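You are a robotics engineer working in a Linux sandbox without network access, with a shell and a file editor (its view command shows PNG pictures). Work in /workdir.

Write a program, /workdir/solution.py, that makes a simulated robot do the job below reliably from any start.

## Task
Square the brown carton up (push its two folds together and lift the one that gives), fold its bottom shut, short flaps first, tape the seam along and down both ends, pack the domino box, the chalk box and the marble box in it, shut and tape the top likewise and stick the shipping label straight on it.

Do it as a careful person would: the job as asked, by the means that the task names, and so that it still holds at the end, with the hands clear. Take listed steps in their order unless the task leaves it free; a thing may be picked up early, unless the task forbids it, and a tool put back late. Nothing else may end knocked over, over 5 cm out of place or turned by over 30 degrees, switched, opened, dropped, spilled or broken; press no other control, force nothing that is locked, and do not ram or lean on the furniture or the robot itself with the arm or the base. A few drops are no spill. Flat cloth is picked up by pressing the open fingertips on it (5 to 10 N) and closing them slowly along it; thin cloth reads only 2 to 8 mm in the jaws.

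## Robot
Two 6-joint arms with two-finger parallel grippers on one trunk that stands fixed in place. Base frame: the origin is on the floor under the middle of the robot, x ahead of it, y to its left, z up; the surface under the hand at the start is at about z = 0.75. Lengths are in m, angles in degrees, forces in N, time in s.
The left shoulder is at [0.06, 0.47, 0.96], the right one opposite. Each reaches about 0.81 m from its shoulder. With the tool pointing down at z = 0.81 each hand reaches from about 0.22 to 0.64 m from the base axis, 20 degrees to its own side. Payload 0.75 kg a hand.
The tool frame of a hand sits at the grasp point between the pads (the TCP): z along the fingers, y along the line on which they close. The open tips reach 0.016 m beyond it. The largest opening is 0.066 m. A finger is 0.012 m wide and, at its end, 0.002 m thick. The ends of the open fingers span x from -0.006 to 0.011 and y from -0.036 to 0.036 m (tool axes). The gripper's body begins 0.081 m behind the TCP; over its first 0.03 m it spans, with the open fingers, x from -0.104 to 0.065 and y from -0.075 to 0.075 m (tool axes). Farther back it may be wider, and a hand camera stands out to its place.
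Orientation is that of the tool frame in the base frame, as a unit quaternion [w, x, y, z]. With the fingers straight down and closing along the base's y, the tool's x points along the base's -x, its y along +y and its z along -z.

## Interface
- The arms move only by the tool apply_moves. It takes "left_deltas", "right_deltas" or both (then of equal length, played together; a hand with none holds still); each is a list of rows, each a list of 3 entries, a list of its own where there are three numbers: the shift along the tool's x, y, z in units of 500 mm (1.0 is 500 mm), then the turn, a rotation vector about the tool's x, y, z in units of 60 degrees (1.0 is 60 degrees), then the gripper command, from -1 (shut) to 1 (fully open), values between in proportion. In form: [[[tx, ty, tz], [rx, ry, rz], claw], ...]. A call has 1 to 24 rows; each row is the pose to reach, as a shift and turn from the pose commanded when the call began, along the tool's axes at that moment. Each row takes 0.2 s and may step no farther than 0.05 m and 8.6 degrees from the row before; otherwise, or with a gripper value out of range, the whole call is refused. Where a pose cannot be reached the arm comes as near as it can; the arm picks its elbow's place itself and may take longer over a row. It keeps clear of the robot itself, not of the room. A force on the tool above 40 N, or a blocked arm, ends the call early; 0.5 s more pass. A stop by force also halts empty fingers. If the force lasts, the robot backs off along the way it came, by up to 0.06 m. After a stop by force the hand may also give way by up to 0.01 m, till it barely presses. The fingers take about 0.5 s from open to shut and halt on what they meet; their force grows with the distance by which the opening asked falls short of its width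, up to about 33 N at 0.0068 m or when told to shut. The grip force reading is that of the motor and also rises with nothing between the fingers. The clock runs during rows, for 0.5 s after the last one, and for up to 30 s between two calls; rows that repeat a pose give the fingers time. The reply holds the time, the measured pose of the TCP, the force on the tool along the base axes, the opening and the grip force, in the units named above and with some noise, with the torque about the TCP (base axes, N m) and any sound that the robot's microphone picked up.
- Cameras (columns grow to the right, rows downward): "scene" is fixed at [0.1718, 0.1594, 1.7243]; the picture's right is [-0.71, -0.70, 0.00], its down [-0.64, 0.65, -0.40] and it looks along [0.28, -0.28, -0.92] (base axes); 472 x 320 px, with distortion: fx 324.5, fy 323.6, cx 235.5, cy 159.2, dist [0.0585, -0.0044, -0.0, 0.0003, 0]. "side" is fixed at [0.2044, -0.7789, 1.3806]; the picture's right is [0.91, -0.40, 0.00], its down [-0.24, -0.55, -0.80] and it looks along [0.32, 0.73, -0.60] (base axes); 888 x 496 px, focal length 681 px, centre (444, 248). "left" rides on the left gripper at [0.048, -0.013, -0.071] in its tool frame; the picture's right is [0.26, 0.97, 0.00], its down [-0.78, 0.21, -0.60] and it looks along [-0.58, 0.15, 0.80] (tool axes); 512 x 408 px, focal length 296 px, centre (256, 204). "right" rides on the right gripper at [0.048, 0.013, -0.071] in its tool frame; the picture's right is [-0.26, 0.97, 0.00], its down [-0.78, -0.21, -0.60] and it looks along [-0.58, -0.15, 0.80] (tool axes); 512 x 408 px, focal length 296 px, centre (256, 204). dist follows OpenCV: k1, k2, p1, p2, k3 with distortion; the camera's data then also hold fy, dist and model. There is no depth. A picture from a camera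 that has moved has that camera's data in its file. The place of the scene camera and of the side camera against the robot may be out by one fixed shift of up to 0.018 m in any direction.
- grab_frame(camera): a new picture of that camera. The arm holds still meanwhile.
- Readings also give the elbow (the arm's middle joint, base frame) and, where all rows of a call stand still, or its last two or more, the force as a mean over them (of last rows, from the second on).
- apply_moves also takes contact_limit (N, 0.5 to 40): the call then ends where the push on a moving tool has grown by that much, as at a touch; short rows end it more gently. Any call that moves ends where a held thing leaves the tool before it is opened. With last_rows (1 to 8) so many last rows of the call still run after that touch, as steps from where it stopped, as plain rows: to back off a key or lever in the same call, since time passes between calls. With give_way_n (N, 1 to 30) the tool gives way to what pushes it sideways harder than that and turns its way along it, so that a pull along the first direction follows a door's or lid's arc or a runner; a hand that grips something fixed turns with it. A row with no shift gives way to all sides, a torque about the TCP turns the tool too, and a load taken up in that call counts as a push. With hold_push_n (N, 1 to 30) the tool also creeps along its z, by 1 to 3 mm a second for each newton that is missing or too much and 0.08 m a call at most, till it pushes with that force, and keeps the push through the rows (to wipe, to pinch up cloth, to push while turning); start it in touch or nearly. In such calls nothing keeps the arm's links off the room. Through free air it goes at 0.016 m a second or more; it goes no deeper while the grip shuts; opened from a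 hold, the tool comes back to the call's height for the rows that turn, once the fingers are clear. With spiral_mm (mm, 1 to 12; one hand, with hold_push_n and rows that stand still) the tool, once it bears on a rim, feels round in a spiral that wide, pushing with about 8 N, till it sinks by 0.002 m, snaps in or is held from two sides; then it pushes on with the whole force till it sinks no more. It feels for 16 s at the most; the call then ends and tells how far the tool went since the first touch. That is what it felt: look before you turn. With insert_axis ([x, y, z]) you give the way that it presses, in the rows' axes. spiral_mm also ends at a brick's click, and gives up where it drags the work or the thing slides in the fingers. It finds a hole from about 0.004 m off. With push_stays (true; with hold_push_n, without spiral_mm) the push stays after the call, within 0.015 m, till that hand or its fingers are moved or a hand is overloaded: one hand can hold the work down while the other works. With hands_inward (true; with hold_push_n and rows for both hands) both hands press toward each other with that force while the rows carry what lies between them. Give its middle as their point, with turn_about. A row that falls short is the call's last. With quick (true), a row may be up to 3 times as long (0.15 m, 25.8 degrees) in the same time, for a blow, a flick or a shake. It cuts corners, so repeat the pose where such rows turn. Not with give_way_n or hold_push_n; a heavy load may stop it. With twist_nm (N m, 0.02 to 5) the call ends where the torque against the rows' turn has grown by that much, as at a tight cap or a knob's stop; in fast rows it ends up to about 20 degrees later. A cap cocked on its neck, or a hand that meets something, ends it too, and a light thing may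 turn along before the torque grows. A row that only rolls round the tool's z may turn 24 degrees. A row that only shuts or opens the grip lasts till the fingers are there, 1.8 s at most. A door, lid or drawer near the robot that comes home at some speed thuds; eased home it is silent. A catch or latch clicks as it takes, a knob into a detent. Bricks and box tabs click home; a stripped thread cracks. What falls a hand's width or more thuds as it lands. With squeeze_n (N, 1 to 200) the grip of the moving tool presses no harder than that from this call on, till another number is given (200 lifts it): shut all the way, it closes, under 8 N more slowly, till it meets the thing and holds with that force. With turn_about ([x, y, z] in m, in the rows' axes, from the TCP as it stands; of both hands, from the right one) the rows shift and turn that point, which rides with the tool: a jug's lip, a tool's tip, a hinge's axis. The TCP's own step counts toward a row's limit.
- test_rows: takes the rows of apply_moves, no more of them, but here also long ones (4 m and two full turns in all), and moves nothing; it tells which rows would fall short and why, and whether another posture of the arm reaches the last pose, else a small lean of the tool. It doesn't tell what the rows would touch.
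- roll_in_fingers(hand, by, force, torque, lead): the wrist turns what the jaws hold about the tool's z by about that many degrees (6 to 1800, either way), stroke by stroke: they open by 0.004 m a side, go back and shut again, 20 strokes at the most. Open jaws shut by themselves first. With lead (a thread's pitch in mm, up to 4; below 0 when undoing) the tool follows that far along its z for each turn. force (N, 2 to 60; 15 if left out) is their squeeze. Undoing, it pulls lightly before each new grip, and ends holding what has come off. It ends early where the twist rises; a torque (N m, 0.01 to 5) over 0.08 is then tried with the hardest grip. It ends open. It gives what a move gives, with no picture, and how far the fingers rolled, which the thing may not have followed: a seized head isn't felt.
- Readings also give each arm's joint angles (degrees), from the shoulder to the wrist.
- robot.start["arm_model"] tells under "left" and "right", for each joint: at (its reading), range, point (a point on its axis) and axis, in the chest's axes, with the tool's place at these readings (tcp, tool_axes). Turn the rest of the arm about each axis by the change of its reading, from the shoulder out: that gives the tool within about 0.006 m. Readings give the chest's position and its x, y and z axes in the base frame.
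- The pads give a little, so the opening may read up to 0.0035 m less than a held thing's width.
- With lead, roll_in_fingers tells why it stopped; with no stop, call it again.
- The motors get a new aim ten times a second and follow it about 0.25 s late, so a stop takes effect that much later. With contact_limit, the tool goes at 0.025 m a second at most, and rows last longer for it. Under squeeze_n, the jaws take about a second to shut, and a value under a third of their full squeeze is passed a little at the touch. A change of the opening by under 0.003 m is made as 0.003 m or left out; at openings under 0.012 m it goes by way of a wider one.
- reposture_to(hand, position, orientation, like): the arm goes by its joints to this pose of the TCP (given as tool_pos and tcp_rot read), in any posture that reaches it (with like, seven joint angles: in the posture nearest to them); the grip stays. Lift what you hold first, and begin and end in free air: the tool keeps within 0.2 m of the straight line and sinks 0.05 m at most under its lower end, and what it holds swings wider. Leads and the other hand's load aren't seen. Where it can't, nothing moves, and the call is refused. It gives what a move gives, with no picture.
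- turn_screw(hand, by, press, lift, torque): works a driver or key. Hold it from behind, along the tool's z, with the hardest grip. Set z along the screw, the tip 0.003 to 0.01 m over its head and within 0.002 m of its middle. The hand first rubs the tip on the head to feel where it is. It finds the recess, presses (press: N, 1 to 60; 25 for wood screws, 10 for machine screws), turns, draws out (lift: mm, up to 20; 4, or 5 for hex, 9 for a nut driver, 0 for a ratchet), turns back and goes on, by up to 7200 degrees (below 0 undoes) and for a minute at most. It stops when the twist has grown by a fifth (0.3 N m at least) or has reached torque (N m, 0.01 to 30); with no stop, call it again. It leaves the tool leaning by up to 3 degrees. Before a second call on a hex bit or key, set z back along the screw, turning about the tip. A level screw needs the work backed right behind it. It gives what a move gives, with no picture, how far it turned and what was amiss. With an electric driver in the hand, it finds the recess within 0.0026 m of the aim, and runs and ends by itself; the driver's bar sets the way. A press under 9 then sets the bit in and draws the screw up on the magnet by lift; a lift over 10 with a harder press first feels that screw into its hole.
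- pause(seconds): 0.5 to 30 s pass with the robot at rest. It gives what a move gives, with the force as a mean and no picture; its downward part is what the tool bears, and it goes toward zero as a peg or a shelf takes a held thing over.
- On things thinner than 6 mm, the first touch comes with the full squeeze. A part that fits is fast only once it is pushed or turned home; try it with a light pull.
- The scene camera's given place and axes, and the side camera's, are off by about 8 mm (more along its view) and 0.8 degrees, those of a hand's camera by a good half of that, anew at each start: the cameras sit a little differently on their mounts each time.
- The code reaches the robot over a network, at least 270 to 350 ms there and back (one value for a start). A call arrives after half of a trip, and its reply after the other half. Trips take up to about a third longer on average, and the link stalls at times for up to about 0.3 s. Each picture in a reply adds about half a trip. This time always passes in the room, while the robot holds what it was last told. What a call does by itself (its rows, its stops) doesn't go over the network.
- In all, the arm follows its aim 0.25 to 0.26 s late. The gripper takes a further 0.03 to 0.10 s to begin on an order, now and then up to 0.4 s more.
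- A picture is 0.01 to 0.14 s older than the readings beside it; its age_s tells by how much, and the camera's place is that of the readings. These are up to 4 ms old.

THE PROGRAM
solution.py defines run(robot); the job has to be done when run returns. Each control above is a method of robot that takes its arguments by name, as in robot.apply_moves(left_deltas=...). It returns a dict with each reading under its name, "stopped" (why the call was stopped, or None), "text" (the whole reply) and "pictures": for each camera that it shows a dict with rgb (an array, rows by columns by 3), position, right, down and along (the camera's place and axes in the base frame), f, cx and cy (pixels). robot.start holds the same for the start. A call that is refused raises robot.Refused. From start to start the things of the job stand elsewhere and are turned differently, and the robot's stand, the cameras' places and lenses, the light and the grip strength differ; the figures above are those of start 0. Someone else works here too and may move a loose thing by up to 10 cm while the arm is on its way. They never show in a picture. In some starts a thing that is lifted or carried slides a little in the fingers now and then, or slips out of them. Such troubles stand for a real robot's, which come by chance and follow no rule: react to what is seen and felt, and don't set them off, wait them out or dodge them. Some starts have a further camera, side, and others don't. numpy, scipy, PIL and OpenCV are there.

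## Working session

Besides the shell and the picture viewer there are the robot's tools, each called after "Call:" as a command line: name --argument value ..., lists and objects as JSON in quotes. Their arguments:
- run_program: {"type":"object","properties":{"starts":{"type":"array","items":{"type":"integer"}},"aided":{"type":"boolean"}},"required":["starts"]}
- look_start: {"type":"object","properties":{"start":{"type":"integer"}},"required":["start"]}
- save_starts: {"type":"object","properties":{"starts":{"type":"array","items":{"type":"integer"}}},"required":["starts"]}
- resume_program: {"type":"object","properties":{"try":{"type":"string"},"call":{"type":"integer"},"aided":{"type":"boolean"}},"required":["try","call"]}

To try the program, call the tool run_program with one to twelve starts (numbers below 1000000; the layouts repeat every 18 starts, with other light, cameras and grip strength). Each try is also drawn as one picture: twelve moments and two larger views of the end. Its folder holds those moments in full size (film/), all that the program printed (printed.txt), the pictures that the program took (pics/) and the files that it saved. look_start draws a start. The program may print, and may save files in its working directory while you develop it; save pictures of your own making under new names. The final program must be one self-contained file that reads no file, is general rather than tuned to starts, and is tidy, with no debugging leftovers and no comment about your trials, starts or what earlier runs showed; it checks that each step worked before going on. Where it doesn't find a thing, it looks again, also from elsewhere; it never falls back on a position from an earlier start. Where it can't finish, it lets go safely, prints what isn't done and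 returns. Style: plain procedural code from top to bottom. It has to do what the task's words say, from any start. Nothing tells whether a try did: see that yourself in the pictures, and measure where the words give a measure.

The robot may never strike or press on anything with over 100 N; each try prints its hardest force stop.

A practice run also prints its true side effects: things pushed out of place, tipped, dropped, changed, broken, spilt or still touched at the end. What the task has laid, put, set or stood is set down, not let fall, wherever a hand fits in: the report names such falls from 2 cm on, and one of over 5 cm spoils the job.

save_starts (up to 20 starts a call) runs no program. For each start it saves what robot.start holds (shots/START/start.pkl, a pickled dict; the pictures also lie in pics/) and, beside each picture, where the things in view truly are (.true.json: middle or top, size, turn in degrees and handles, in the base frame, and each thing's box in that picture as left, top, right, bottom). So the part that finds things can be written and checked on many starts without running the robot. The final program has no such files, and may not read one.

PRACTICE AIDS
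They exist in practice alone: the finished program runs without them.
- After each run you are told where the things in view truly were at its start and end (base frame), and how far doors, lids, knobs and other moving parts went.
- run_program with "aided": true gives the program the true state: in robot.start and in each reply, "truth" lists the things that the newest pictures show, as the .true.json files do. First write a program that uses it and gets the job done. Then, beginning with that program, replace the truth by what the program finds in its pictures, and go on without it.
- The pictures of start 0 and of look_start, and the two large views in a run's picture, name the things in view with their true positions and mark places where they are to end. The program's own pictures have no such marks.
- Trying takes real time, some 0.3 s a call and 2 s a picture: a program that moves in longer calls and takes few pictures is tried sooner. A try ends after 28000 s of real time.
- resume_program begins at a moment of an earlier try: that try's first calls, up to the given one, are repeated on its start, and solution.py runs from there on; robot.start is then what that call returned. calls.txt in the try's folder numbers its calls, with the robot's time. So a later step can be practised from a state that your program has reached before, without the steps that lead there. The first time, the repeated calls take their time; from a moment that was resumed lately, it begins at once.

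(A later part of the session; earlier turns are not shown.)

```bash
cd /workdir && cat src/b_calib.py src/d_vision.py
```

```text
# ---------------------------------------------------------------- cameras and their calibration

SURVEY = {
    'left': [[67, 0, 110, -21, 75, 52], [67, -5, 112, -21, 53, 111], [38, 30, 58, 7, 93, 89],
             [0, 19, 117, 78, 80, 24], [33, 6, 128, 97, 45, 23], [-9, 8, 131, 79, 69, -12],
             [38, 29, 65, 18, 89, -50], [18, 15, 82, 14, 88, -94], [72, 0, 109, -34, 90, -26]],
    'right': [[39, 21, 68, 5, 102, 79], [56, 8, 102, -24, 70, 96], [53, -16, 121, 26, 43, 61],
              [72, 6, 117, -42, 93, 9], [71, 8, 119, -56, 70, -5], [24, 19, 83, 14, 80, -82],
              [37, 34, 45, 3, 115, -58], [-2, 26, 107, 72, 85, -4], [-19, -6, 133, 56, 65, 3]]}


def begin(robot):
    S.update(robot=robot, read=robot.start, table=0.75, things={})
    for hand in HANDS:
        p, R = read_pose(hand)
        shot = robot.start['pictures'][hand]
        Rc = Rotation.from_matrix(np.column_stack([shot['right'], shot['down'], shot['along']])).as_matrix()
        S[hand] = dict(offset=np.zeros(6), friction=np.ones(6), grip=1.0,
                       mount=(R.T @ (shot['position'] - p), R.T @ Rc))
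    for hand in HANDS:
        empty(hand)
        sync(hand)


def camera_pose(hand, q, mount):
    p, R = forward(hand, q)
    return p + R @ mount[0], R @ mount[1]


def picture(hand):
    """A picture from a hand, with its camera's calibrated place."""
    shot = call('grab_frame', camera=hand)['pictures'][hand]
    return situated(dict(rgb=np.asarray(shot['rgb'], np.uint8), f=shot['f'], c=np.array([shot['cx'], shot['cy']]) - 0.5,
                         hand=hand, q=read_joints(hand), other=read_joints(OTHER[hand]), gap=gap(hand)))


def situated(shot):
    """Add to a picture where its camera was and which parts of the robot stand in its view."""
    hand, other = shot['hand'], OTHER[shot['hand']]
    q = shot['q'] + S[hand]['offset']
    shot['p'], shot['R'] = camera_pose(hand, q, S[hand]['mount'])
    shot['tool'] = p, R = forward(hand, q)
    finger = np.vstack([FINGER, FINGER_ROOT]) + [0, shot['gap'] / 2, 0]
    elbow, wrist, p2, R2 = links(other, shot['other'] + S[other]['offset'])
    ball = 0.05 * np.vstack([np.eye(3), -np.eye(3)])
    points = p2 + gripper_points(0.05) @ R2.T
    shot['masks'] = [p + finger @ R.T, p + finger * [1, -1, 1] @ R.T, points[:2 * len(FINGER)], points[2 * len(FINGER):],
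                     np.vstack([wrist + ball, elbow + ball])]
    shot['masks'] += [at + S[h]['load'] @ axes.T for h, at, axes in ((hand, p, R), (other, p2, R2)) if S[h]['load'] is not None]
    return shot


def project(shot, points):
    local = (np.asarray(points, float) - shot['p']) @ shot['R']
    return shot['c'] + shot['f'] * local[..., :2] / np.maximum(local[..., 2:], 1e-3)


def rays(shot, pixels):
    flat = (np.asarray(pixels, float) - shot['c']) / shot['f']
    return np.concatenate([flat, np.ones(flat.shape[:-1] + (1,))], -1) @ shot['R'].T


def on_level(shot, pixels, z):
    d = rays(shot, pixels)
    return shot['p'] + d * ((z - shot['p'][2]) / np.minimum(d[..., 2], -1e-3))[..., None]


def feature_tracks(shots):
    """Spots of texture seen in three or more pictures: picture index, spot index, pixel, first guess of the spots."""
    sift = cv2.SIFT_create(2500, contrastThreshold=0.01)
    found = []
    for shot in shots:
        keys, words = sift.detectAndCompute(cv2.cvtColor(shot['rgb'], cv2.COLOR_RGB2GRAY), None)
        pixels = np.array([key.pt for key in keys]) - 0.25
        spots = on_level(shot, pixels, 0.76)
        keep = (spots[:, 0] > 0.15) & (spots[:, 0] < 1.0) & (np.abs(spots[:, 1]) < 0.7)
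        found.append((pixels[keep], words[keep], spots[keep]))
    group = {}
    for i, (pa, wa, sa) in enumerate(found):
        for j, (pb, wb, sb) in enumerate(found[:i]):
            pairs = np.array([(m[0].queryIdx, m[0].trainIdx) for m in cv2.BFMatcher().knnMatch(wa, wb, k=2)
                              if len(m) == 2 and m[0].distance < 0.78 * m[1].distance], int).reshape(-1, 2)
            a, b = pairs.T
            pairs = pairs[(np.linalg.norm(sa[a] - sb[b], axis=1) < 0.13) & (np.linalg.norm(pa[a] - pb[b], axis=1) > 4)]
            if len(pairs) < 12:
                continue
            _, good = cv2.findEssentialMat((pa[pairs[:, 0]] - shots[i]['c']) / shots[i]['f'],
                                           (pb[pairs[:, 1]] - shots[j]['c']) / shots[j]['f'],
                                           np.eye(3), cv2.RANSAC, 0.999, 1 / shots[i]['f'])
            if good is not None and (good > 0).sum() >= 12:
                for a, b in pairs[good.ravel() > 0]:
                    joined = group.get((i, a), {(i, a)}) | group.get((j, b), {(j, b)})
                    group.update({member: joined for member in joined})
    tracks = sorted({tuple(sorted(t)) for t in group.values() if len(t) >= 3 and len({i for i, _ in t}) == len(t)})
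    if len(tracks) < 60:
        raise Failed('too little texture on the table to calibrate the arms')
    return (np.array([i for t in tracks for i, _ in t]), np.array([n for n, t in enumerate(tracks) for _ in t]),
            np.array([found[i][0][k] for t in tracks for i, k in t]),
            np.array([np.median([found[i][2][k] for i, k in t], axis=0) for t in tracks]))


def corrected(hand, x):
    """Joint offsets and camera mount of one hand out of the vector of both hands' corrections."""
    x = x[:12] if hand == 'left' else x[12:]
    return x[:6], (S[hand]['mount'][0] + x[6:9] / 1000, S[hand]['mount'][1] @ turn(x[9:]))


def adjust(shots, tracks):
    """Bundle adjustment of the joint offsets, the camera mounts and the spots."""
    view, spot, pixels, first = tracks
    spread = np.array([2, 1, 1, 4, 2, 4, 5, 5, 5, 0.5, 0.5, 0.5] * 2)
    centre, focal = np.array([s['c'] for s in shots])[view], np.array([s['f'] for s in shots])[view, None]

    def misses(x, spots):
        fixes = {hand: corrected(hand, x) for hand in HANDS}
        places = [camera_pose(s['hand'], s['q'] + fixes[s['hand']][0], fixes[s['hand']][1]) for s in shots]
        local = np.einsum('nij,ni->nj', np.array([R for _, R in places])[view],
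                          spots[spot] - np.array([p for p, _ in places])[view])
        return centre + focal * local[:, :2] / local[:, 2:] - pixels

    x, spots = np.zeros(24), first.copy()
    for k in range(24):
        r = misses(x, spots)
        weight = 2 / np.sqrt(1 + (r ** 2).sum(1) / max(0.7, 30 * 0.75 ** k) ** 2)[:, None, None]
        Jx = np.stack([(misses(x + d, spots) - r) / 1e-4 for d in np.eye(24) * 1e-4], -1) * weight
        Js = np.stack([(misses(x, spots + d) - r) / 1e-6 for d in np.eye(3) * 1e-6], -1) * weight
        hold = 1 / (0.03 if k < 6 else 0.2) ** 2
        D, B, g = np.tile(np.eye(3) * hold, (len(spots), 1, 1)), np.zeros((len(spots), 3, 24)), (spots - first) * hold
        np.add.at(D, spot, np.einsum('nki,nkj->nij', Js, Js))
        np.add.at(B, spot, np.einsum('nki,nkj->nij', Js, Jx))
        np.add.at(g, spot, np.einsum('nki,nk->ni', Js, r * weight[..., 0]))
        D = np.linalg.inv(D)
        A = np.einsum('nki,nkj->ij', Jx, Jx) + np.diag(spread ** -2) - np.einsum('nki,nkj->ij', B, D @ B)
        step = -np.linalg.solve(A, np.einsum('nki,nk->i', Jx, r * weight[..., 0]) + x / spread ** 2
                                - np.einsum('nki,nk->i', D @ B, g))
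        x = x + step
        spots = spots - np.einsum('nij,nj->ni', D, g + B @ step)
    if np.median(np.linalg.norm(misses(x, spots), axis=1)) > 1.2:
        raise Failed('the pictures do not agree, so the arms are not calibrated')
    return x


def calibrate():
    """Look at the table from many sides and work out the true joint angles and camera places."""
    shots, lags = [], {hand: [] for hand in HANDS}
    for k in range(len(SURVEY['left'])):
        play({hand: joint_track(hand, [np.array(SURVEY[hand][k], float)], 1.0, 0.04) for hand in HANDS})
        call('pause', seconds=0.5)
        for hand in HANDS:
            arm = S[hand]
            lags[hand].append((trailing(hand, arm['aim'], arm['way']) - trailing(hand, arm['aim'], 0 * arm['way']),
                               arm['aim'] - joints(hand)))
            shots.append(picture(hand))
    x = adjust(shots, feature_tracks(shots))
    for hand in HANDS:
        arm = S[hand]
        given, short = np.moveaxis(np.array(lags[hand]), 1, 0)
        arm['friction'] = 1 + (given * short).sum(0) / ((given ** 2).sum(0) + 0.4)
        arm['offset'], arm['mount'] = corrected(hand, x)
        arm['aim'] = arm['aim'] + arm['offset']
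    return [situated(shot) for shot in shots]


# ---------------------------------------------------------------- fitting shapes to pictures

def line_edges(*corners, piece=0.02):
    """A chain of straight lines cut into short pieces: an array of (start, end)."""
    chains = [np.linspace(a, b, int(norm(np.subtract(b, a)) / piece + 0.7) + 1) for a, b in zip(corners, corners[1:])]
    return np.concatenate([np.stack([chain[:-1], chain[1:]], 1) for chain in chains])


def ring_edges(centre, radius, count):
    points = centre + radius * np.array([heading(a) for a in np.linspace(0, 360, count + 1)])
    return np.stack([points[:-1], points[1:]], 1)


def block_edges(box):
    centre, R, half = box
    pieces = []
    for k in range(3):
        line = np.linspace(-half[k], half[k], int(half[k] * 100 + 0.63) + 1)[:, None] * R[:, k]
        for i, j in ((1, 1), (1, -1), (-1, 1), (-1, -1)):
            points = centre + line + i * half[k - 1] * R[:, k - 1] + j * half[k - 2] * R[:, k - 2]
            pieces.append(np.stack([points[:-1], points[1:]], 1))
    return np.concatenate(pieces)


def shape_of(blocks):
    """A shape is an array of edge pieces with a list of the blocks that fill it."""
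    return np.concatenate([block_edges(box) for box in blocks]), list(blocks)


def moved(shape, p, R):
    return p + shape[0] @ R.T, [(p + R @ centre, R @ axes, half) for centre, axes, half in shape[1]]


def hidden(eye, points, blocks):
    """Which points are hidden from the eye by the blocks."""
    out = np.zeros(len(points), bool)
    for centre, R, half in blocks:
        start, way = (eye - centre) @ R, (points - eye) @ R + 1e-9
        a, b = (0.0004 - half - start) / way, (half - 0.0004 - start) / way
        near, far = np.minimum(a, b).max(1), np.maximum(a, b).min(1)
        out |= (near < far) & (near < 1) & (far > 0)
    return out


def free_view(shot):
    """The pixels of a picture that show neither the hand's own fingers, nor the other arm, nor a load."""
    if 'free' not in shot:
        free = np.zeros(shot['rgb'].shape[:2], np.uint8)
        free[3:-3, 3:-3] = 1
        for points in shot['masks']:
            points = points[(points - shot['p']) @ shot['R'][:, 2] > 0.008]
            if len(points) > 2:
                hull = cv2.convexHull(np.clip(project(shot, points), -3000, 3000).astype(np.int32))
                cv2.fillConvexPoly(free, hull, 0)
                cv2.polylines(free, [hull], True, 0, 16)
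        shot['free'] = free
    return shot['free']


def slopes(shot, blur):
    """The colour steps across the picture's columns and rows, as relative changes."""
    level = np.log(shot['rgb'].astype(np.float32) + 25)
    level = cv2.GaussianBlur(level + 1.5 * (level - level.mean(2, keepdims=True)), (0, 0), blur)
    return [cv2.Sobel(level, cv2.CV_32F, *way, ksize=1) * 1.25 * (blur + 0.5) for way in ((1, 0), (0, 1))]


def sample(image, pixels):
    flat = pixels.reshape(-1, 2).astype(np.float32)
    padded = np.resize(flat, (len(flat) // 1000 + 1, 1000, 2))
    values = cv2.remap(image, padded, None, cv2.INTER_LINEAR).reshape(padded.size // 2, -1)
    return values[:len(flat)].reshape(pixels.shape[:-1] + values.shape[1:])


def edge_strength(shot, steps, ends, samples=4, most=1.0):
    """How clearly each piece with these ends (..., 2, 2) lies on an edge of the picture, and how much it counts."""
    along = ends[..., 1, :] - ends[..., 0, :]
    length = np.linalg.norm(along, axis=-1) + 1e-6
    pixels = ends[..., :1, :] + (np.arange(samples)[:, None] + 0.5) / samples * along[..., None, :]
    right, down = (sample(image, pixels).mean(-2) for image in steps)
    step = np.linalg.norm(right * along[..., 1:] - down * along[..., :1], axis=-1) / length
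    seen = sample(free_view(shot), pixels).min((-1, -2)) * np.minimum(length / 10, 1)
    return (np.log1p(np.minimum(step, most) / 0.03) - 0.7) * seen, seen


def in_sight(shot, shape, others=()):
    middle = shape[0].mean(1)
    return ~hidden(shot['p'], middle, [*shape[1], *others]) & ((middle - shot['p']) @ shot['R'][:, 2] > 0.03)


def best_shots(shots, shape, count):
    """The pictures that show most of a shape."""
    def shown(shot):
        ends = project(shot, shape[0][in_sight(shot, shape)])
        return (sample(free_view(shot), ends).min((1, 2)) * np.linalg.norm(ends[:, 1] - ends[:, 0], axis=1) ** 0.5).sum()
    return sorted(shots, key=shown, reverse=True)[:count] if len(shots) > count else shots


def distinct(found, keep, angle):
    """The best few places out of (score, x, y, yaw) that differ from each other."""
    best = []
    for _, x, y, yaw in sorted(found, reverse=True):
        if len(best) < keep and all(np.hypot(x - b[0], y - b[1]) > 0.025 or abs(wrap(yaw - b[2])) > angle for b in best):
            best.append((x, y, yaw))
    return best


def edge_places(shots, model, guess, yaws, reach, keep, bare=0.0):
    """The likeliest places of a model within `reach` of a guess and with so much bare table round, going by its edges."""
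    line = np.arange(-reach, reach + 0.001, 0.008)
    grid = np.stack(np.meshgrid(line, line, [0], indexing='ij'), -1).reshape(-1, 3)
    grid = grid[bare_round(guess[:3] + grid) >= bare] if bare else grid
    steps, found = [slopes(shot, 3.5) for shot in shots], []
    for yaw in yaws:
        shape, score = model(np.r_[guess[:3], yaw, guess[4:]]), np.zeros(len(grid))
        for shot, step in zip(shots, steps):
            seen = in_sight(shot, shape)
            pieces = shape[0][seen][::1 + seen.sum() // 90]
            if len(pieces):
                ends = project(shot, grid[:, None, None] + pieces).astype(np.float32)
                score += edge_strength(shot, step, ends, 1, 0.25)[0].sum(1) * seen.sum() / len(pieces)
        found += [(score[k], *(guess[:2] + grid[k, :2]), yaw) for k in np.argsort(-score)[:12]]
    return [np.r_[x, y, guess[2], yaw, guess[4:]] for x, y, yaw in distinct(found, keep, 14)]


def coloured(shot, hue):
    """How well each pixel agrees with a hue in degrees, or with white for None."""
    tone, depth, light = np.moveaxis(cv2.cvtColor(shot['rgb'].astype(np.float32) / 255, cv2.COLOR_RGB2HSV), 2, 0)
    if hue is None:
        return ramp(depth, 0.22, 0.12) * ramp(light, 0.55, 0.7)
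    width = 20 if abs(wrap(hue - 20)) < 30 else 32
    return ramp(np.abs(wrap(tone - hue)), width, width / 2) * ramp(depth, 0.12, 0.22) * ramp(light, 0.1, 0.2)


CELL = 0.004
CELLS = np.stack(np.meshgrid(np.arange(0.1, 0.9, CELL), np.arange(-0.85, 0.65, CELL), indexing='ij'), -1)


def bare_round(points):
    """How far the table is bare, or covered by the carton alone, round each point."""
    cells = np.clip(np.round((points[..., :2] - CELLS[0, 0]) / CELL).astype(int), 0, np.array(CELLS.shape[:2]) - 1)
    return S['bare'][cells[..., 0], cells[..., 1]]


def colour_map(shots, hue, z):
    """How well each cell of the level z agrees with a hue, mostly by the pictures that show it steeply and near."""
    points = np.dstack([CELLS, np.full(CELLS.shape[:2], z)])
    total, count = np.zeros(CELLS.shape[:2]), np.full(CELLS.shape[:2], 0.15)
    for shot in shots:
        pixels = project(shot, points)
        sight = points - shot['p']
        seen = sample(free_view(shot), pixels)[..., 0] * (sight @ shot['R'][:, 2] > 0.03)
        seen = seen * sight[..., 2] ** 2 / (sight ** 2).sum(-1) ** 2
        total, count = total + seen * sample(coloured(shot, hue), pixels)[..., 0], count + seen
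    return total / count


def colour_places(shots, hue, z, patches, yaws, keep):
    """The likeliest (x, y, yaw) of a thing whose top at the level z has patches (x, y, length, width) of a hue."""
    picture_of, found = colour_map(shots, hue, z), []
    line = np.arange(-55, 56) * CELL
    around = np.stack(np.meshgrid(line, line, indexing='ij'), -1)
    for yaw in yaws:
        local = around @ about_z(yaw)[:2, :2]
        outside = np.array([(np.abs(local - patch[:2]) - np.divide(patch[2:], 2)).max(-1) for patch in patches])
        inner, rim = outside.min(0) < 0, (outside.min(0) > 0.014) & (outside[0] < 0.034)
        score = cv2.filter2D(picture_of, -1, inner / inner.sum() - 2.5 * rim / rim.sum(), borderType=cv2.BORDER_CONSTANT)
        peaks = (score > 0.12) & (score == cv2.dilate(score, np.ones((9, 9), np.uint8)))
        found += [(value, *cell, yaw) for value, cell in zip(score[peaks], CELLS[peaks])]
    return distinct(found, keep, 180)


def refine(shots, model, guess, steps, others=(), blurs=(3, 1.6, 1.2, 0.9)):
    """Adjust the parameters of a model that have a step, till its edges lie on the pictures' edges.

    Gives the parameters, the edges' mean strength and their total strength."""
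    x, steps = np.array(guess, float), np.diag(steps)[np.nonzero(steps)]
    random, size = np.random.default_rng(0), len(steps)
    for blur in blurs:
        shape, offsets, tables, weights, rates = model(x), np.arange(-15, 16) * blur * 0.4, [], [], []
        changed = np.array([model(x + step)[0].mean(1) for step in steps])
        for shot in shots:
            seen = in_sight(shot, shape, others)
            ends = project(shot, shape[0][seen])
            normal = (ends[:, 1] - ends[:, 0])[:, ::-1] * [1, -1]
            normal /= np.linalg.norm(normal, axis=1)[:, None] + 1e-9
            table, weight = edge_strength(shot, slopes(shot, blur), ends[:, None] + offsets[:, None, None] * normal[:, None, None])
            rate_of = ((project(shot, changed[:, seen]) - project(shot, shape[0][seen].mean(1))) * normal).sum(-1)
            used = weight[:, 15] > 0
            tables, weights, rates = tables + [table[used]], weights + [weight[used, 15]], rates + [rate_of[:, used]]
        table, rates, kept = np.vstack(tables), np.hstack(rates) / (blur * 0.4), np.zeros((1, size))
        for spread in (blur + 1.5) * 0.82 ** np.arange(20):
            moves = (random.uniform(size=(160, size)) < 3 / size) * random.normal(0, spread, (160, size))
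            trials = np.vstack([kept, kept[random.integers(len(kept), size=160)] + moves])
            at = np.clip(15 + trials @ rates, 0, 29.999)
            row, low = np.arange(len(table)), at.astype(int)
            total = (table[row, low] * (1 + low - at) + table[row, low + 1] * (at - low)).sum(1)
            order = np.argsort(0.02 * (trials ** 2).sum(1) - total)
            kept = trials[order[:2 + int(4 * spread)]]
        x = x + kept[0] @ steps
    return x, float(total[order[0]] / max(np.hstack(weights).sum(), 12)), float(total[order[0]])
```

```bash
cd /workdir && cat src/e_things.py src/f_look.py src/g_square.py; cat dev/dbg.py dev/dry.py dev/e44.py dev/mk.sh
```

```text
# ---------------------------------------------------------------- the things of the job

BOARD = 0.006       # the thickness of the boards that things lie on
WOOD = 32           # the hue of the table and of card
ITEMS = {'domino box': (0.14, 0.05, 0.034), 'chalk box': (0.09, 0.054, 0.028), 'marble box': (0.055, 0.055, 0.045)}
LABEL = np.array([0.057, 0.038, 0.075])         # half its length, half its width, its height on the feeder
ROLL, ROLLER, HANDLE = np.array([[0, 0, 0.029], [0.104, -0.06, 0.029], [-0.127, -0.0255, 0.029]])      # on the lying gun


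def rectangle(x0, x1, y0, y1, z):
    return line_edges((x0, y0, z), (x1, y0, z), (x1, y1, z), (x0, y1, z), (x0, y0, z))


SHAPES = {name: shape_of([block(Z * size[2] / 2, size)]) for name, size in ITEMS.items()}
SHAPES['label'] = (np.concatenate([rectangle(-LABEL[0], LABEL[0], -LABEL[1], LABEL[1], LABEL[2]),
                                   rectangle(-0.024, 0.082, -0.057, 0.057, 0.073)[::2]]
                                  + [line_edges((x, y * 0.039, 0.074), (x, y * 0.049, 0.074))
                                     for x in (-0.0325, -0.025) for y in (1, -1)]),
                   [block([0.03, 0, 0.0365], [0.106, 0.116, 0.073]), block([-0.028, 0, 0.072], [0.058, 0.076, 0.002])])
SHAPES['gun'] = (np.concatenate([block_edges(block(HANDLE, [0.13, 0.0215, 0.027])), ring_edges(ROLL + Z * 0.023, 0.0545, 24),
                                 ring_edges(ROLL + Z * 0.023, 0.038, 20), ring_edges(ROLLER + Z * 0.023, 0.013, 8)]),
                 [block(HANDLE, [0.13, 0.0215, 0.027]), block(ROLLER - Z * 0.004, [0.026, 0.026, 0.05])]
                 + [block(ROLL - Z * 0.004, [0.1, 0.042, 0.05], about_z(a)) for a in (0, 45, 90, 135)])
SHAPES['stand'] = shape_of([block(about_y(30) @ [0.002, 0, 0.1535], [0.004, 0.425, 0.307], about_y(30))])
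TOPS = {        # hue, height, patches of that hue, the turn after which these look alike, and after which the thing does
    'domino box': (124, 0.034, [(0, 0, 0.14, 0.05)], 180, 180),
    'chalk box': (214, 0.028, [(0, 0, 0.09, 0.054)], 180, 180),
    'marble box': (272, 0.045, [(0, 0, 0.055, 0.055)], 90, 90),
    'label': (None, LABEL[2], [(0, 0, 0.114, 0.076)], 180, 360),
    'gun': (0, 0.047, [(0, 0, 0.068, 0.068), (*HANDLE[:2], 0.13, 0.024)], 360, 360)}

# A thing's place is (x, y, z, yaw). The carton's goes on: pitch, roll, the angle between its walls, and the
# angles of its flaps (near, far, left, right; upper end first), counted inward from straight.
YAW, PITCH, TILT, SHEAR, NEAR, FAR, LEFT, RIGHT = range(3, 11)
LONG, WIDE, HIGH, FLAP, CARD = 0.11, 0.075, 0.0505, 0.075, 0.0035        # the first three are halves


def carton_axes(x):
    return about_z(x[YAW]) @ about_y(x[PITCH]) @ turn(X * x[TILT])


def carton_blocks(x):
    """Four walls and eight flaps about the carton's middle, with x along the long walls and z along the folds."""
    side = heading(180 - x[SHEAR])
    out = np.cross(side, Z)
    walls, flaps = [], []
    for end in (1, -1):
        for middle, normal, half, high in ((-X * LONG, -out, WIDE, HIGH - CARD), (X * LONG, out, WIDE, HIGH - CARD),
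                                           (side * WIDE, Y, LONG, HIGH), (-side * WIDE, -Y, LONG, HIGH)):
            middle, along, angle = middle + normal * CARD / 2, np.cross(Z, normal), x[NEAR + len(flaps)]
            way = end * Z * cosd(angle) - normal * sind(angle)
            flaps.append(block(middle + end * Z * high + way * FLAP / 2, [CARD, 2 * half - 0.003, FLAP],
                               np.column_stack([np.cross(along, way), along, way])))
            walls.append(block(middle, [CARD, 2 * half, 2 * high], np.column_stack([normal, along, Z])))
    return walls[:4] + flaps


def model_of(name):
    """The function that gives a thing's shape from its place."""
    if name == 'carton':
        return lambda x: moved(shape_of(carton_blocks(x)), x[:3], carton_axes(x))
    return lambda x: moved(SHAPES[name], x[:3], about_z(x[YAW]))


def shape_at(name):
    return model_of(name)(S['things'][name])


def others_than(name):
    return [box for other in S['things'] if other != name for box in shape_at(other)[1]]


def best_fit(name, shots, guesses, steps):
    """The fit with most edge strength from several guesses: place, mean strength, total strength."""
    model, others = model_of(name), others_than(name)
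    fits = [refine(best_shots(shots, model(guess), 6), model, guess, steps, others, (3, 1.6)) for guess in guesses]
    if not fits:
        return None, 0, 0
    x = max(fits, key=lambda fit: fit[1] * fit[2])[0]
    return refine(best_shots(shots, model(x), 6), model, x, steps, others, (1.6, 1.2, 0.9))


def locate(name, shots):
    """Find a box, the label or the gun in pictures. True, with its place noted, if it is there."""
    hue, top, patches, alike, same = TOPS[name]
    z = S['things'][name][2] if name in S['things'] else S['table'] + BOARD
    model, guesses = model_of(name), []
    for x, y, yaw in colour_places(shots, hue, z + top, patches, range(0, alike, 10), 3):
        for guess in np.array([[x, y, z, yaw + more] for more in range(0, same, alike)]):
            guesses += edge_places(best_shots(shots, model(guess), 4), model, guess, guess[YAW] + np.arange(-24, 25, 4), 0.008, 2)
    x, strength, total = best_fit(name, shots, guesses, [0.001, 0.001, 0.0005, 0.8])
    if strength > 1.9 and total > 30:
        S['things'][name] = x
        return True
    return False


# ---------------------------------------------------------------- looking

def look(hand, point, far=0.3, lean=30, side=None, without=()):
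    """A picture of a point from about `far`, `lean` degrees from straight above it, if given toward `side`."""
    other, boxes = body(OTHER[hand], joints(OTHER[hand])), room(*without)
    mount_p, mount_R = S[hand]['mount']
    options = []
    for slant in range(0, 81, 16):
        for azimuth in range(0, 360 if slant else 1, 30):
            way = heading(azimuth) * sind(slant) + Z * cosd(slant)
            sight = np.linspace(point + way * 0.1, point + way * far, 8)
            price = ((slant - lean) / 30) ** 2 + (0 if side is None else 2 * (1 - heading(azimuth) @ side))
            price += 3 * (apart((sight, np.zeros(8)), other) < 0.05) + 3 * (clearance((sight, 0), boxes) < 0.01)
            for roll in range(0, 360, 40):
                R = axes_zy(-way, heading(roll)) @ turn(X * -12) @ mount_R.T
                for scale in (1, 0.8):
                    target = point + way * far * scale - R @ mount_p, R, 1.0
                    q = inverse(hand, *target[:2], near=S[hand]['aim'], margin=8)
                    if q is not None and apart(body(hand, q, 1.0), other) > 0.05:
                        options.append((price + 3 * (1 - scale) + 0.1 * effort(q, S[hand]['aim']), target))
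    _, way = choose(hand, options, lambda target: [target], boxes, 0.04)
    travel(hand, way[0], 1.0)
    return still_picture(hand)


def still_picture(hand):
    """A picture once the arm has come to rest."""
    call('pause', seconds=0.5)
    return picture(hand)


def find(name):
    """Look for a box, the label or the gun: first where it was last seen, then all over the table."""
    hand = 'right' if name == 'gun' else 'left'
    places = [(hand, S['things'].pop(name)[:3] + Z * 0.04)] if name in S['things'] else []
    places += [(h, np.array([x, -SIDE[h] * y, S['table'] + 0.04])) for h in (hand, OTHER[hand])
               for x, y in ((0.45, 0.35), (0.45, 0.6), (0.45, 0.1), (0.3, 0.3), (0.6, 0.3))]
    shots = []
    for hand, point in places:
        shots.append(look(hand, point, 0.3, 10))
        if locate(name, shots):
            shots.append(look(hand, S['things'][name][:3] + Z * 0.04, 0.24, 20))
            if locate(name, shots[-2:]):
                return
            del S['things'][name]
    raise Failed(f'the {name} was not found')


def find_large(name, shots, guess, yaws, steps, bare=0.0):
    """Find the flat carton or the stand by their edges, with more pictures if need be."""
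    model = model_of(name)
    for hand in (*HANDS, None):
        places = edge_places(best_shots(shots, model(guess), 5), model, guess, yaws, 0.18, 5, bare)
        x, strength, total = best_fit(name, shots, places, steps)
        if strength > 0.8 and total > 150:
            S['things'][name] = x
            return
        if hand:
            shots = shots + [look(hand, guess[:3] + Z * 0.05, 0.4)]
    raise Failed(f'the {name} was not found')


def survey():
    """Calibrate the arms and find all things of the job, and the bare part of the table."""
    shots = calibrate()
    S['table'] += float(np.median([S['things'][name][2] - BOARD - S['table'] for name in TOPS if locate(name, shots)] or [0]))
    bare = cv2.morphologyEx((colour_map(shots, WOOD, S['table']) > 0.4).astype(np.uint8), cv2.MORPH_CLOSE, np.ones((3, 3)))
    S['bare'] = cv2.distanceTransform(bare, cv2.DIST_L2, 3) * CELL
    find_large('stand', shots, np.array([0.7, -0.15, S['table'], 0]), (-8, 0, 8), [0.001, 0.001, 0, 0.4])
    find_large('carton', shots, np.r_[0.42, -0.18, S['table'] + 0.006, 90, 0, 90, 2, np.zeros(8)], range(48, 136, 6),
               [0.001, 0.001, 0, 0.3] + [0] * 11, 0.085)
    for name in TOPS:
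        if name not in S['things']:
            find(name)


def flap_angle(shots, x, k, angles):
    """The angle at which one flap of the carton agrees best with the pictures."""
    steps, scores = [slopes(shot, 1.6) for shot in shots], []
    for angle in angles:
        blocks = moved((np.zeros(3), carton_blocks(np.r_[x[:k], angle, x[k + 1:]])), x[:3], carton_axes(x))[1]
        shape = block_edges(blocks[k - NEAR + 4]), blocks
        found = [edge_strength(shot, step, project(shot, shape[0][in_sight(shot, shape)])) for shot, step in zip(shots, steps)]
        scores.append(sum((strength - 0.6 * seen).sum() for strength, seen in found))
    return angles[int(np.argmax(scores))]


def see_carton(hands=HANDS, flaps=(), shear=False, guesses=(), reach=0.12):
    """Look at the carton and correct its place, the angles of the given flaps and, if asked, that of its walls."""
    model, x = model_of('carton'), S['things']['carton']
    middle = x[:3] + Z * 0.03
    steps = np.r_[0.001, 0.001, 0.0004, 0.4, 0, 0, 0.6 * shear, [1.0 * (k in flaps) for k in range(NEAR, NEAR + 8)]]
    shots = [look(hand, middle, 0.34, 35, unit([-0.3, -SIDE[hand], 0])) for hand in hands]
    for side in (-X, None, None):
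        places = [x, *guesses] + (edge_places(shots, model, x, x[YAW] + np.arange(-18, 19, 6), reach, 3) if reach else [])
        found = best_fit('carton', shots, places, steps)[0]
        for k in flaps:
            found[k] = flap_angle(shots, found, k, np.arange(-72, 112, 3))
        found, strength, total = refine(shots, model, found, steps, others_than('carton'), (1.6, 1.2, 0.9))
        if strength > 0.9 and total > 100:
            S['things']['carton'] = found
            return shots
        shots.append(look(hands[len(shots) % len(hands)], middle, 0.4, 10 * len(shots), side))
    raise Failed('the carton was not seen where it should be')


# ---------------------------------------------------------------- squaring the carton up

CORNER = {'left': np.array([-0.003, 0, TIP]), 'right': np.array([0.008, 0, TIP])}      # the tips' edges that face each other


def lying(foot, yaw, angle):
    """The place of the carton that lies on the long wall whose middle is at `foot`."""
    middle = foot - heading(yaw) * WIDE * cosd(angle) + Z * (CARD + WIDE * sind(angle))
    return np.r_[middle, yaw, 0, 90, angle, np.zeros(8)]


def foot_of(x):
    return np.r_[(x[:3] + heading(x[YAW]) * WIDE * cosd(x[SHEAR]))[:2], S['table']]


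def on_fold(hand, foot, yaw, angle, plan, out=0.0, up=0.0, force=0.0):
    """A hand's pose on its fold of the lying carton. The left one presses along the table, the right one toward it."""
    u, (_, aside, slant) = heading(yaw), plan
    foot = foot - np.cross(u, Z) * aside
    if hand == 'left':
        lean = 12 + 35 * ramp(angle, 45, 88)
        R = turn(u * -slant * ramp(angle, 88, 45)) @ axes_zx(-Z * cosd(lean) - u * sind(lean), u)
        point = foot + u * (LONG + out + 0.002 * ramp(angle, 40, 70)) + Z * (0.004 + 0.0055 * ramp(angle, 45, 75) + up)
        return (*placed(point, R, CORNER[hand]), -1.0, -u * force)
    lean, wall = 12 * ramp(angle, 90, 40), Z * sind(angle) - u * cosd(angle)
    point = foot - u * (LONG + out) + wall * 2 * WIDE + Z * (CARD + 0.0005 + up)
    push = force * unit(u * LONG - wall * WIDE) - wall * force * ramp(angle, 70, 90) * ramp(angle, 160, 100)
    return (*placed(point, axes_zx(u * sind(lean) - Z * cosd(lean), u), CORNER[hand]), claw(0.03), push)


def opening(x, angle, plan, **how):
    """Both hands' poses while the carton opens; the plan begins with the share of the way that the left one makes."""
    foot = foot_of(x) - heading(x[YAW]) * plan[0] * 2 * WIDE * (cosd(x[SHEAR]) - cosd(min(angle, 86)))
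    return {hand: on_fold(hand, foot, x[YAW], angle, plan, **how) for hand in HANDS}, foot


def plan_opening(x):
    boxes, best = room('carton', 'table'), (np.inf, None, None)
    for plan in [(share, aside, slant) for slant in (0, 12, 24, 36) for aside in (0, 0.03, -0.03) for share in (1, 0.7, 0.4, 0.1)]:
        price = 0.3 * (1 - plan[0]) + 12 * abs(plan[1]) + plan[2] / 60
        poses = [opening(x, x[SHEAR], plan, out=0.012, up=up)[0] for up in (0.07, 0)] + [opening(x, a, plan)[0] for a in (45, 65, 76, 88)]
        if price < best[0]:
            rated = {'left': rate('left', [both['left'] for both in poses], boxes, 0.012),
                     'right': rate('right', [both['right'] for both in poses + [opening(x, 135, plan)[0]]], boxes, 0.012)}
            best = min(best, (price + rated['left'][0] + rated['right'][0], plan, rated), key=lambda entry: entry[0])
    check(best[1], 'the hands cannot get at the folds of the carton')
    return best[1], {hand: way[0] for hand, (_, way) in best[2].items()}


def overbend(foot, yaw, plan, start, goal, extra):
    """Bend the walls on past square with the right hand and hold them there, so that they stay square."""
    def bent(angle, force=7.5, **how):
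        p, *rest = on_fold('right', foot, yaw, angle, plan, force=force, **how)
        return dict(right=(p + extra, *rest))

    sweep(bent, start, goal, 4, hold=1)
    call('pause', seconds=8)
    sweep(lambda a: bent(a, 6 * ramp(a, goal - 45, goal), up=0.012 * ramp(a, goal - 10, goal - 40),
                         out=0.012 * ramp(a, goal - 25, goal - 55)), goal, 72, 5)
    shift('right', Z * 0.05)


def open_carton(height):
    """Push the folds together and lift the right one. `height` is added to the right tip's. False if it stays flat."""
    for _ in range(3):
        x = S['things']['carton']
        plan, first = plan_opening(x)
        for hand in HANDS:
            travel(hand, first[hand], opening(x, x[SHEAR], plan)[0][hand][2])
        see_carton_again([still_picture(hand) for hand in HANDS])
        if norm(S['things']['carton'][:2] - x[:2]) < 0.006:
            break
    x = S['things']['carton']
    start = opening(x, x[SHEAR], plan, out=0.007)[0]
    move(**opening(x, x[SHEAR], plan, out=0.012, up=0.012)[0], step=0.02)
    extra = move_exactly(left=start['left'], right=shifted(start['right'], Z * height))

    def both(angle, force, lift=0.0):
        poses = opening(x, angle, plan, force=force)[0]
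        extra_up = {'left': 0, 'right': lift + height * ramp(angle, 30, 10)}
        return {hand: (p + Z * (extra[hand][2] + extra_up[hand]), *rest) for hand, (p, *rest) in poses.items()}

    move(**both(x[SHEAR], 4), step=0.003, hold=1)
    if x[SHEAR] < 10:
        move(**both(x[SHEAR], 6, 0.012), step=0.004)
        move(**both(x[SHEAR], 17, 0.016), step=0.001, hold=2)
        move(**both(13, 17), step=0.004, hold=2)
    sweep(lambda angle: both(angle, 13), max(13, x[SHEAR]), max(30, x[SHEAR] + 4), 4, hold=1)
    tips = [pose(hand)[0] + pose(hand)[1] @ CORNER[hand] for hand in HANDS]
    if not 0.345 < norm(tips[0] - tips[1]) < 0.3645 and x[SHEAR] < 26:
        move(**both(x[SHEAR], 5), step=0.008)
        move(**opening(x, x[SHEAR], plan, out=0.012, up=0.004)[0], step=0.006)
        move(**opening(x, x[SHEAR], plan, out=0.012, up=0.07)[0])
        return False
    sweep(lambda angle: both(angle, 13 - 5.5 * ramp(angle, 45, 85)), max(30, x[SHEAR] + 4), 88, 3.5, hold=1)
    foot, u = opening(x, 88, plan)[1], heading(x[YAW])
    S['things']['carton'] = lying(foot, x[YAW], 90)
    shift('left', u * 0.012 + Z * 0.02, step=0.008)
    shift('left', u * 0.07 + Z * 0.17)
    overbend(foot, x[YAW], plan, 88, 135, Z * extra['right'][2])
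    return True


def see_carton_again(shots):
    """Correct the carton's place, but not its form, from pictures that may show only a part of it."""
    x, model = S['things']['carton'], model_of('carton')
    places = [x] + edge_places(shots, model, x, x[YAW] + np.arange(-12, 13, 6), 0.12, 3)
    found, strength, total = best_fit('carton', shots, places, [0.001, 0.001, 0, 0.3] + [0] * 11)
    if strength > 0.9 and norm(found[:2] - x[:2]) < 0.006:
        S['things']['carton'] = found
    else:
        see_carton()


def square_up():
    for height in (0, 0.0015, -0.0015, 0.003, 0):
        x = S['things']['carton']
        if x[SHEAR] < 60:
            open_carton(height)
        foot = foot_of(S['things']['carton'])
        see_carton(shear=True, guesses=[lying(foot, x[YAW], angle) for angle in (2, 20, 40, 60, 76, 104)])
        if S['things']['carton'][SHEAR] > 60:
            return
    raise Failed('the carton does not come square')


# ---- dev only
import pickle, os, time, traceback
np.set_printoptions(precision=4, suppress=True, linewidth=170)
DBG={'n':0,'T':{},'now':{},'quiet':False}
START=int(os.getcwd().split('start')[-1]) if 'start' in os.getcwd() else -1
def A(*v): return np.array(v,float)
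_call=call; _picture=picture
def call(name,**kw):
    r=_call(name,**kw); DBG['n']+=1
    if r.get('truth'):
        DBG['now']={t['name']:t for t in r['truth']}; DBG['T'].update(DBG['now'])
    if 'time' in r:
        extra=[l for l in r['text'].split('\n') if not l.startswith(('time','left_','right_','chest','left joints','right joints','stops so far'))]
        if extra and not DBG['quiet']: print('   >>',DBG['n'],[e[:150] for e in extra])
        with open('trace.txt','a') as f:
            where='>'.join(x.name for x in traceback.extract_stack()[:-1] if x.filename.endswith('solution.py') and x.name not in('run','play','follow','<module>','call'))
            f.write('%d t=%.0f %s %s | %s\n'%(DBG['n'],r['time'],where,' '.join('%s %s e%s F%s g%.1f'%(h[0].upper(),np.round(pose(h)[0]*1000).astype(int),np.round((pose(h)[0]-aim(h)[0])*1000).astype(int),np.round(r[h+'_wrist_force']).astype(int),gap(h)*1000) for h in HANDS if h+'_deltas' in kw),ctext()))
    return r
def picture(hand):
    s=_picture(hand); s['n']=DBG['n']; pickle.dump(dict(s,truth=DBG.get('now'),things=dict(S['things'])),open('shot_%03d.pkl'%DBG['n'],'wb')); return s
def mark(name):
    print('MARK',name,'call',DBG['n'],'t %.0f cpu %.0f'%(S['read']['time'],time.process_time())); pickle.dump(({k:v for k,v in S.items() if k!='robot'},DBG),open(f'state_{name}.pkl','wb'))
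def resume(robot,run,name):
    a,b=pickle.load(open(f'/workdir/runs/{run}/state_{name}.pkl','rb')); S.update(a); DBG.update(b); S['robot']=robot
def ctruth(T=None):
    """front wall centre, axes (u,v,w), theta, flaps from whatever truth parts are listed"""
    T=T or DBG['now']; P={n[13:]:t for n,t in T.items() if n.startswith('brown carton ') and 'pivot' in t}
    w=[P[n]['now'] for n in('left wall','right wall') if n in P]+[180-P[n]['now'] for n in('back wall',) if n in P]
    t=w[0] if w else DBG.get('theta',90); DBG['theta']=t
    e=A(-cosd(t),0,sind(t)); n=A(sind(t),0,cosd(t)); a=A(.11,0,.0015); b=A(-.11,0,.0015); U,V=X,Y
    M={'left wall':(a+.15*e,-V),'right wall':(b,-V),'back wall':(b+.15*e,-V)}
    for end,s in(('bottom',-1),('top',1)):
        M[f'front {end} flap']=(s*.0505*V,-s*U); M[f'back {end} flap']=(b+.15*e+A(.11,0,.00175)+s*.0505*V,s*U)
        M[f'left {end} flap']=(a+.075*e+n*.00175+s*.047*V,-s*e); M[f'right {end} flap']=(b+.075*e-n*.00175+s*.047*V,s*e)
    ks=[k for k in P if k in M]
    if len(ks)<2: return None
    F=A(1,-1,1); m=np.array([M[k][0]*F for k in ks]); d=np.array([P[k]['pivot'] for k in ks])
    H=(d-d.mean(0)).T@(m-m.mean(0))+0.01*sum(np.outer(P[k]['axis'],M[k][1]*F) for k in ks)
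    Uu,_,Vt=np.linalg.svd(H); R=Uu@np.diag([1,1,np.linalg.det(Uu@Vt)])@Vt
    return d.mean(0)-R@m.mean(0),R*F,t,{''.join(x[0] if x not in('back','bottom') else x[:2] for x in k.split()[:2]):P[k]['now'] for k in ks if 'flap' in k}
def ctext(T=None):
    c=ctruth(T)
    if c is None: return ''
    O,R,t,f=c; mid=O+R@A(-.075*cosd(t),0,.075*sind(t)+.0015)
    return 'C%s y%.1f up%s th%.0f %s'%(np.round(mid*1000).astype(int),wrap(yaw_of(R[:,0] if abs(R[2,0])<.7 else R[:,2]),180),np.round(np.degrees(np.arcsin(R[2]))).astype(int),t,' '.join('%s=%.0f'%kv for kv in sorted(f.items()) if abs(kv[1])>2))
def side(): call('grab_frame',camera='side')
def scene(): call('grab_frame',camera='scene')
# dry.py eN.py run:mark [run:mark ...] [-v] : runs stages() of an experiment on a kinematic mock
import sys,os,traceback,builtins
exec(open('/workdir/dev/u.py').read())
os.makedirs('/tmp/dry',exist_ok=True); os.chdir('/tmp/dry')
exec(open('/workdir/dev/dbg.py').read()); exec(open('/workdir/dev/'+sys.argv[1]).read())
V='-v' in sys.argv; say=builtins.print
def where(): return '>'.join('%s:%d'%(x.name,x.lineno) for x in traceback.extract_stack()[:-2] if x.filename=='<string>' and x.name not in('<module>','follow','move','sweep','shift','swing_joints','stages','travel','move_exactly'))
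def play(tracks,**o):
    worst={}; q5=99; lim=99; parts={n:shape_at(n)[1] for n in S['things'] if n!='carton' and n not in IGNORE}; parts['trunk']=TRUNK
    for k in range(max(map(len,tracks.values()))):
        for h,tr in tracks.items(): S[h]['aim'],S[h]['grip'],S[h]['push']=tr[min(k,len(tr)-1)]
        B={h:body(h,S[h]['aim'],S[h]['grip']) for h in HANDS}
        for h in tracks:
            q=S[h]['aim']; q5=min(q5,abs(q[4])); lim=min(lim,(q-LIMITS[:,0]).min(),(LIMITS[:,1]-q).min(),q[2]-20)
            for n,b in parts.items(): worst[h[0]+':'+n]=min(worst.get(h[0]+':'+n,9),clearance(B[h],b))
        worst['arms']=min(worst.get('arms',9),apart(*B.values()))
    DBG['t']=DBG.get('t',0)+max(map(len,tracks.values()))*.2+1
    bad=' '.join('%s=%.0f'%(k,v*1000) for k,v in worst.items() if v<0.012)+(' q5=%.0f'%q5 if q5<17 and 'travel' not in str(traceback.extract_stack()) else '')+(' lim=%.0f'%lim if lim<6 else '')
    if bad.strip() or V: say('   ',where(),bad,[np.round(S[h]['aim']).astype(int).tolist() for h in tracks])
    return True
IGNORE=set()
def call(n,**k): return S['read']
def joints(h): return S[h]['aim']
def gap(h): return (S[h]['grip']+1)*.033
def sync(h): pass
def picture(h): return None
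def see_carton_again(shots): pass
def see_carton(hands=HANDS,*a,**k):
    for hand in hands: look(hand,S['things']['carton'][:3]+Z*.03,0.34,35,unit([-0.3,-SIDE[hand],0]))
def locate(name,shots): return True
side=scene=mark=lambda *a,**k:None
if os.path.exists('/workdir/dev/mocks.py'): exec(open('/workdir/dev/mocks.py').read())
for arg in sys.argv[2:]:
    if arg[0]=='-': continue
    r,m=arg.split(':'); S.clear(); state(r,m); DBG['t']=0; t0=time.process_time(); say(r)
    try: stages(); say('    ok, robot time %.0f cpu %.0f'%(DBG['t'],time.process_time()-t0))
    except Failed as e: say('    FAILED',[(x.name,x.lineno) for x in traceback.extract_tb(e.__traceback__)][2:],e)
_plan=plan_opening
def plan_opening(x):
    r=_plan(x); print('plan',r[0]); return r
def stages():
    square_up()
def run(robot):
    begin(robot); survey(); mark('survey')
    stages(); print(S['things']['carton'][:7],ctext()); mark('square')
#!/bin/bash
# mk.sh experiment.py : solution.py = src (without z_) + dbg + experiment
cd /workdir; cat $(ls src/[a-y]*.py) dev/dbg.py dev/$1 > solution.py; python -m py_compile solution.py
```

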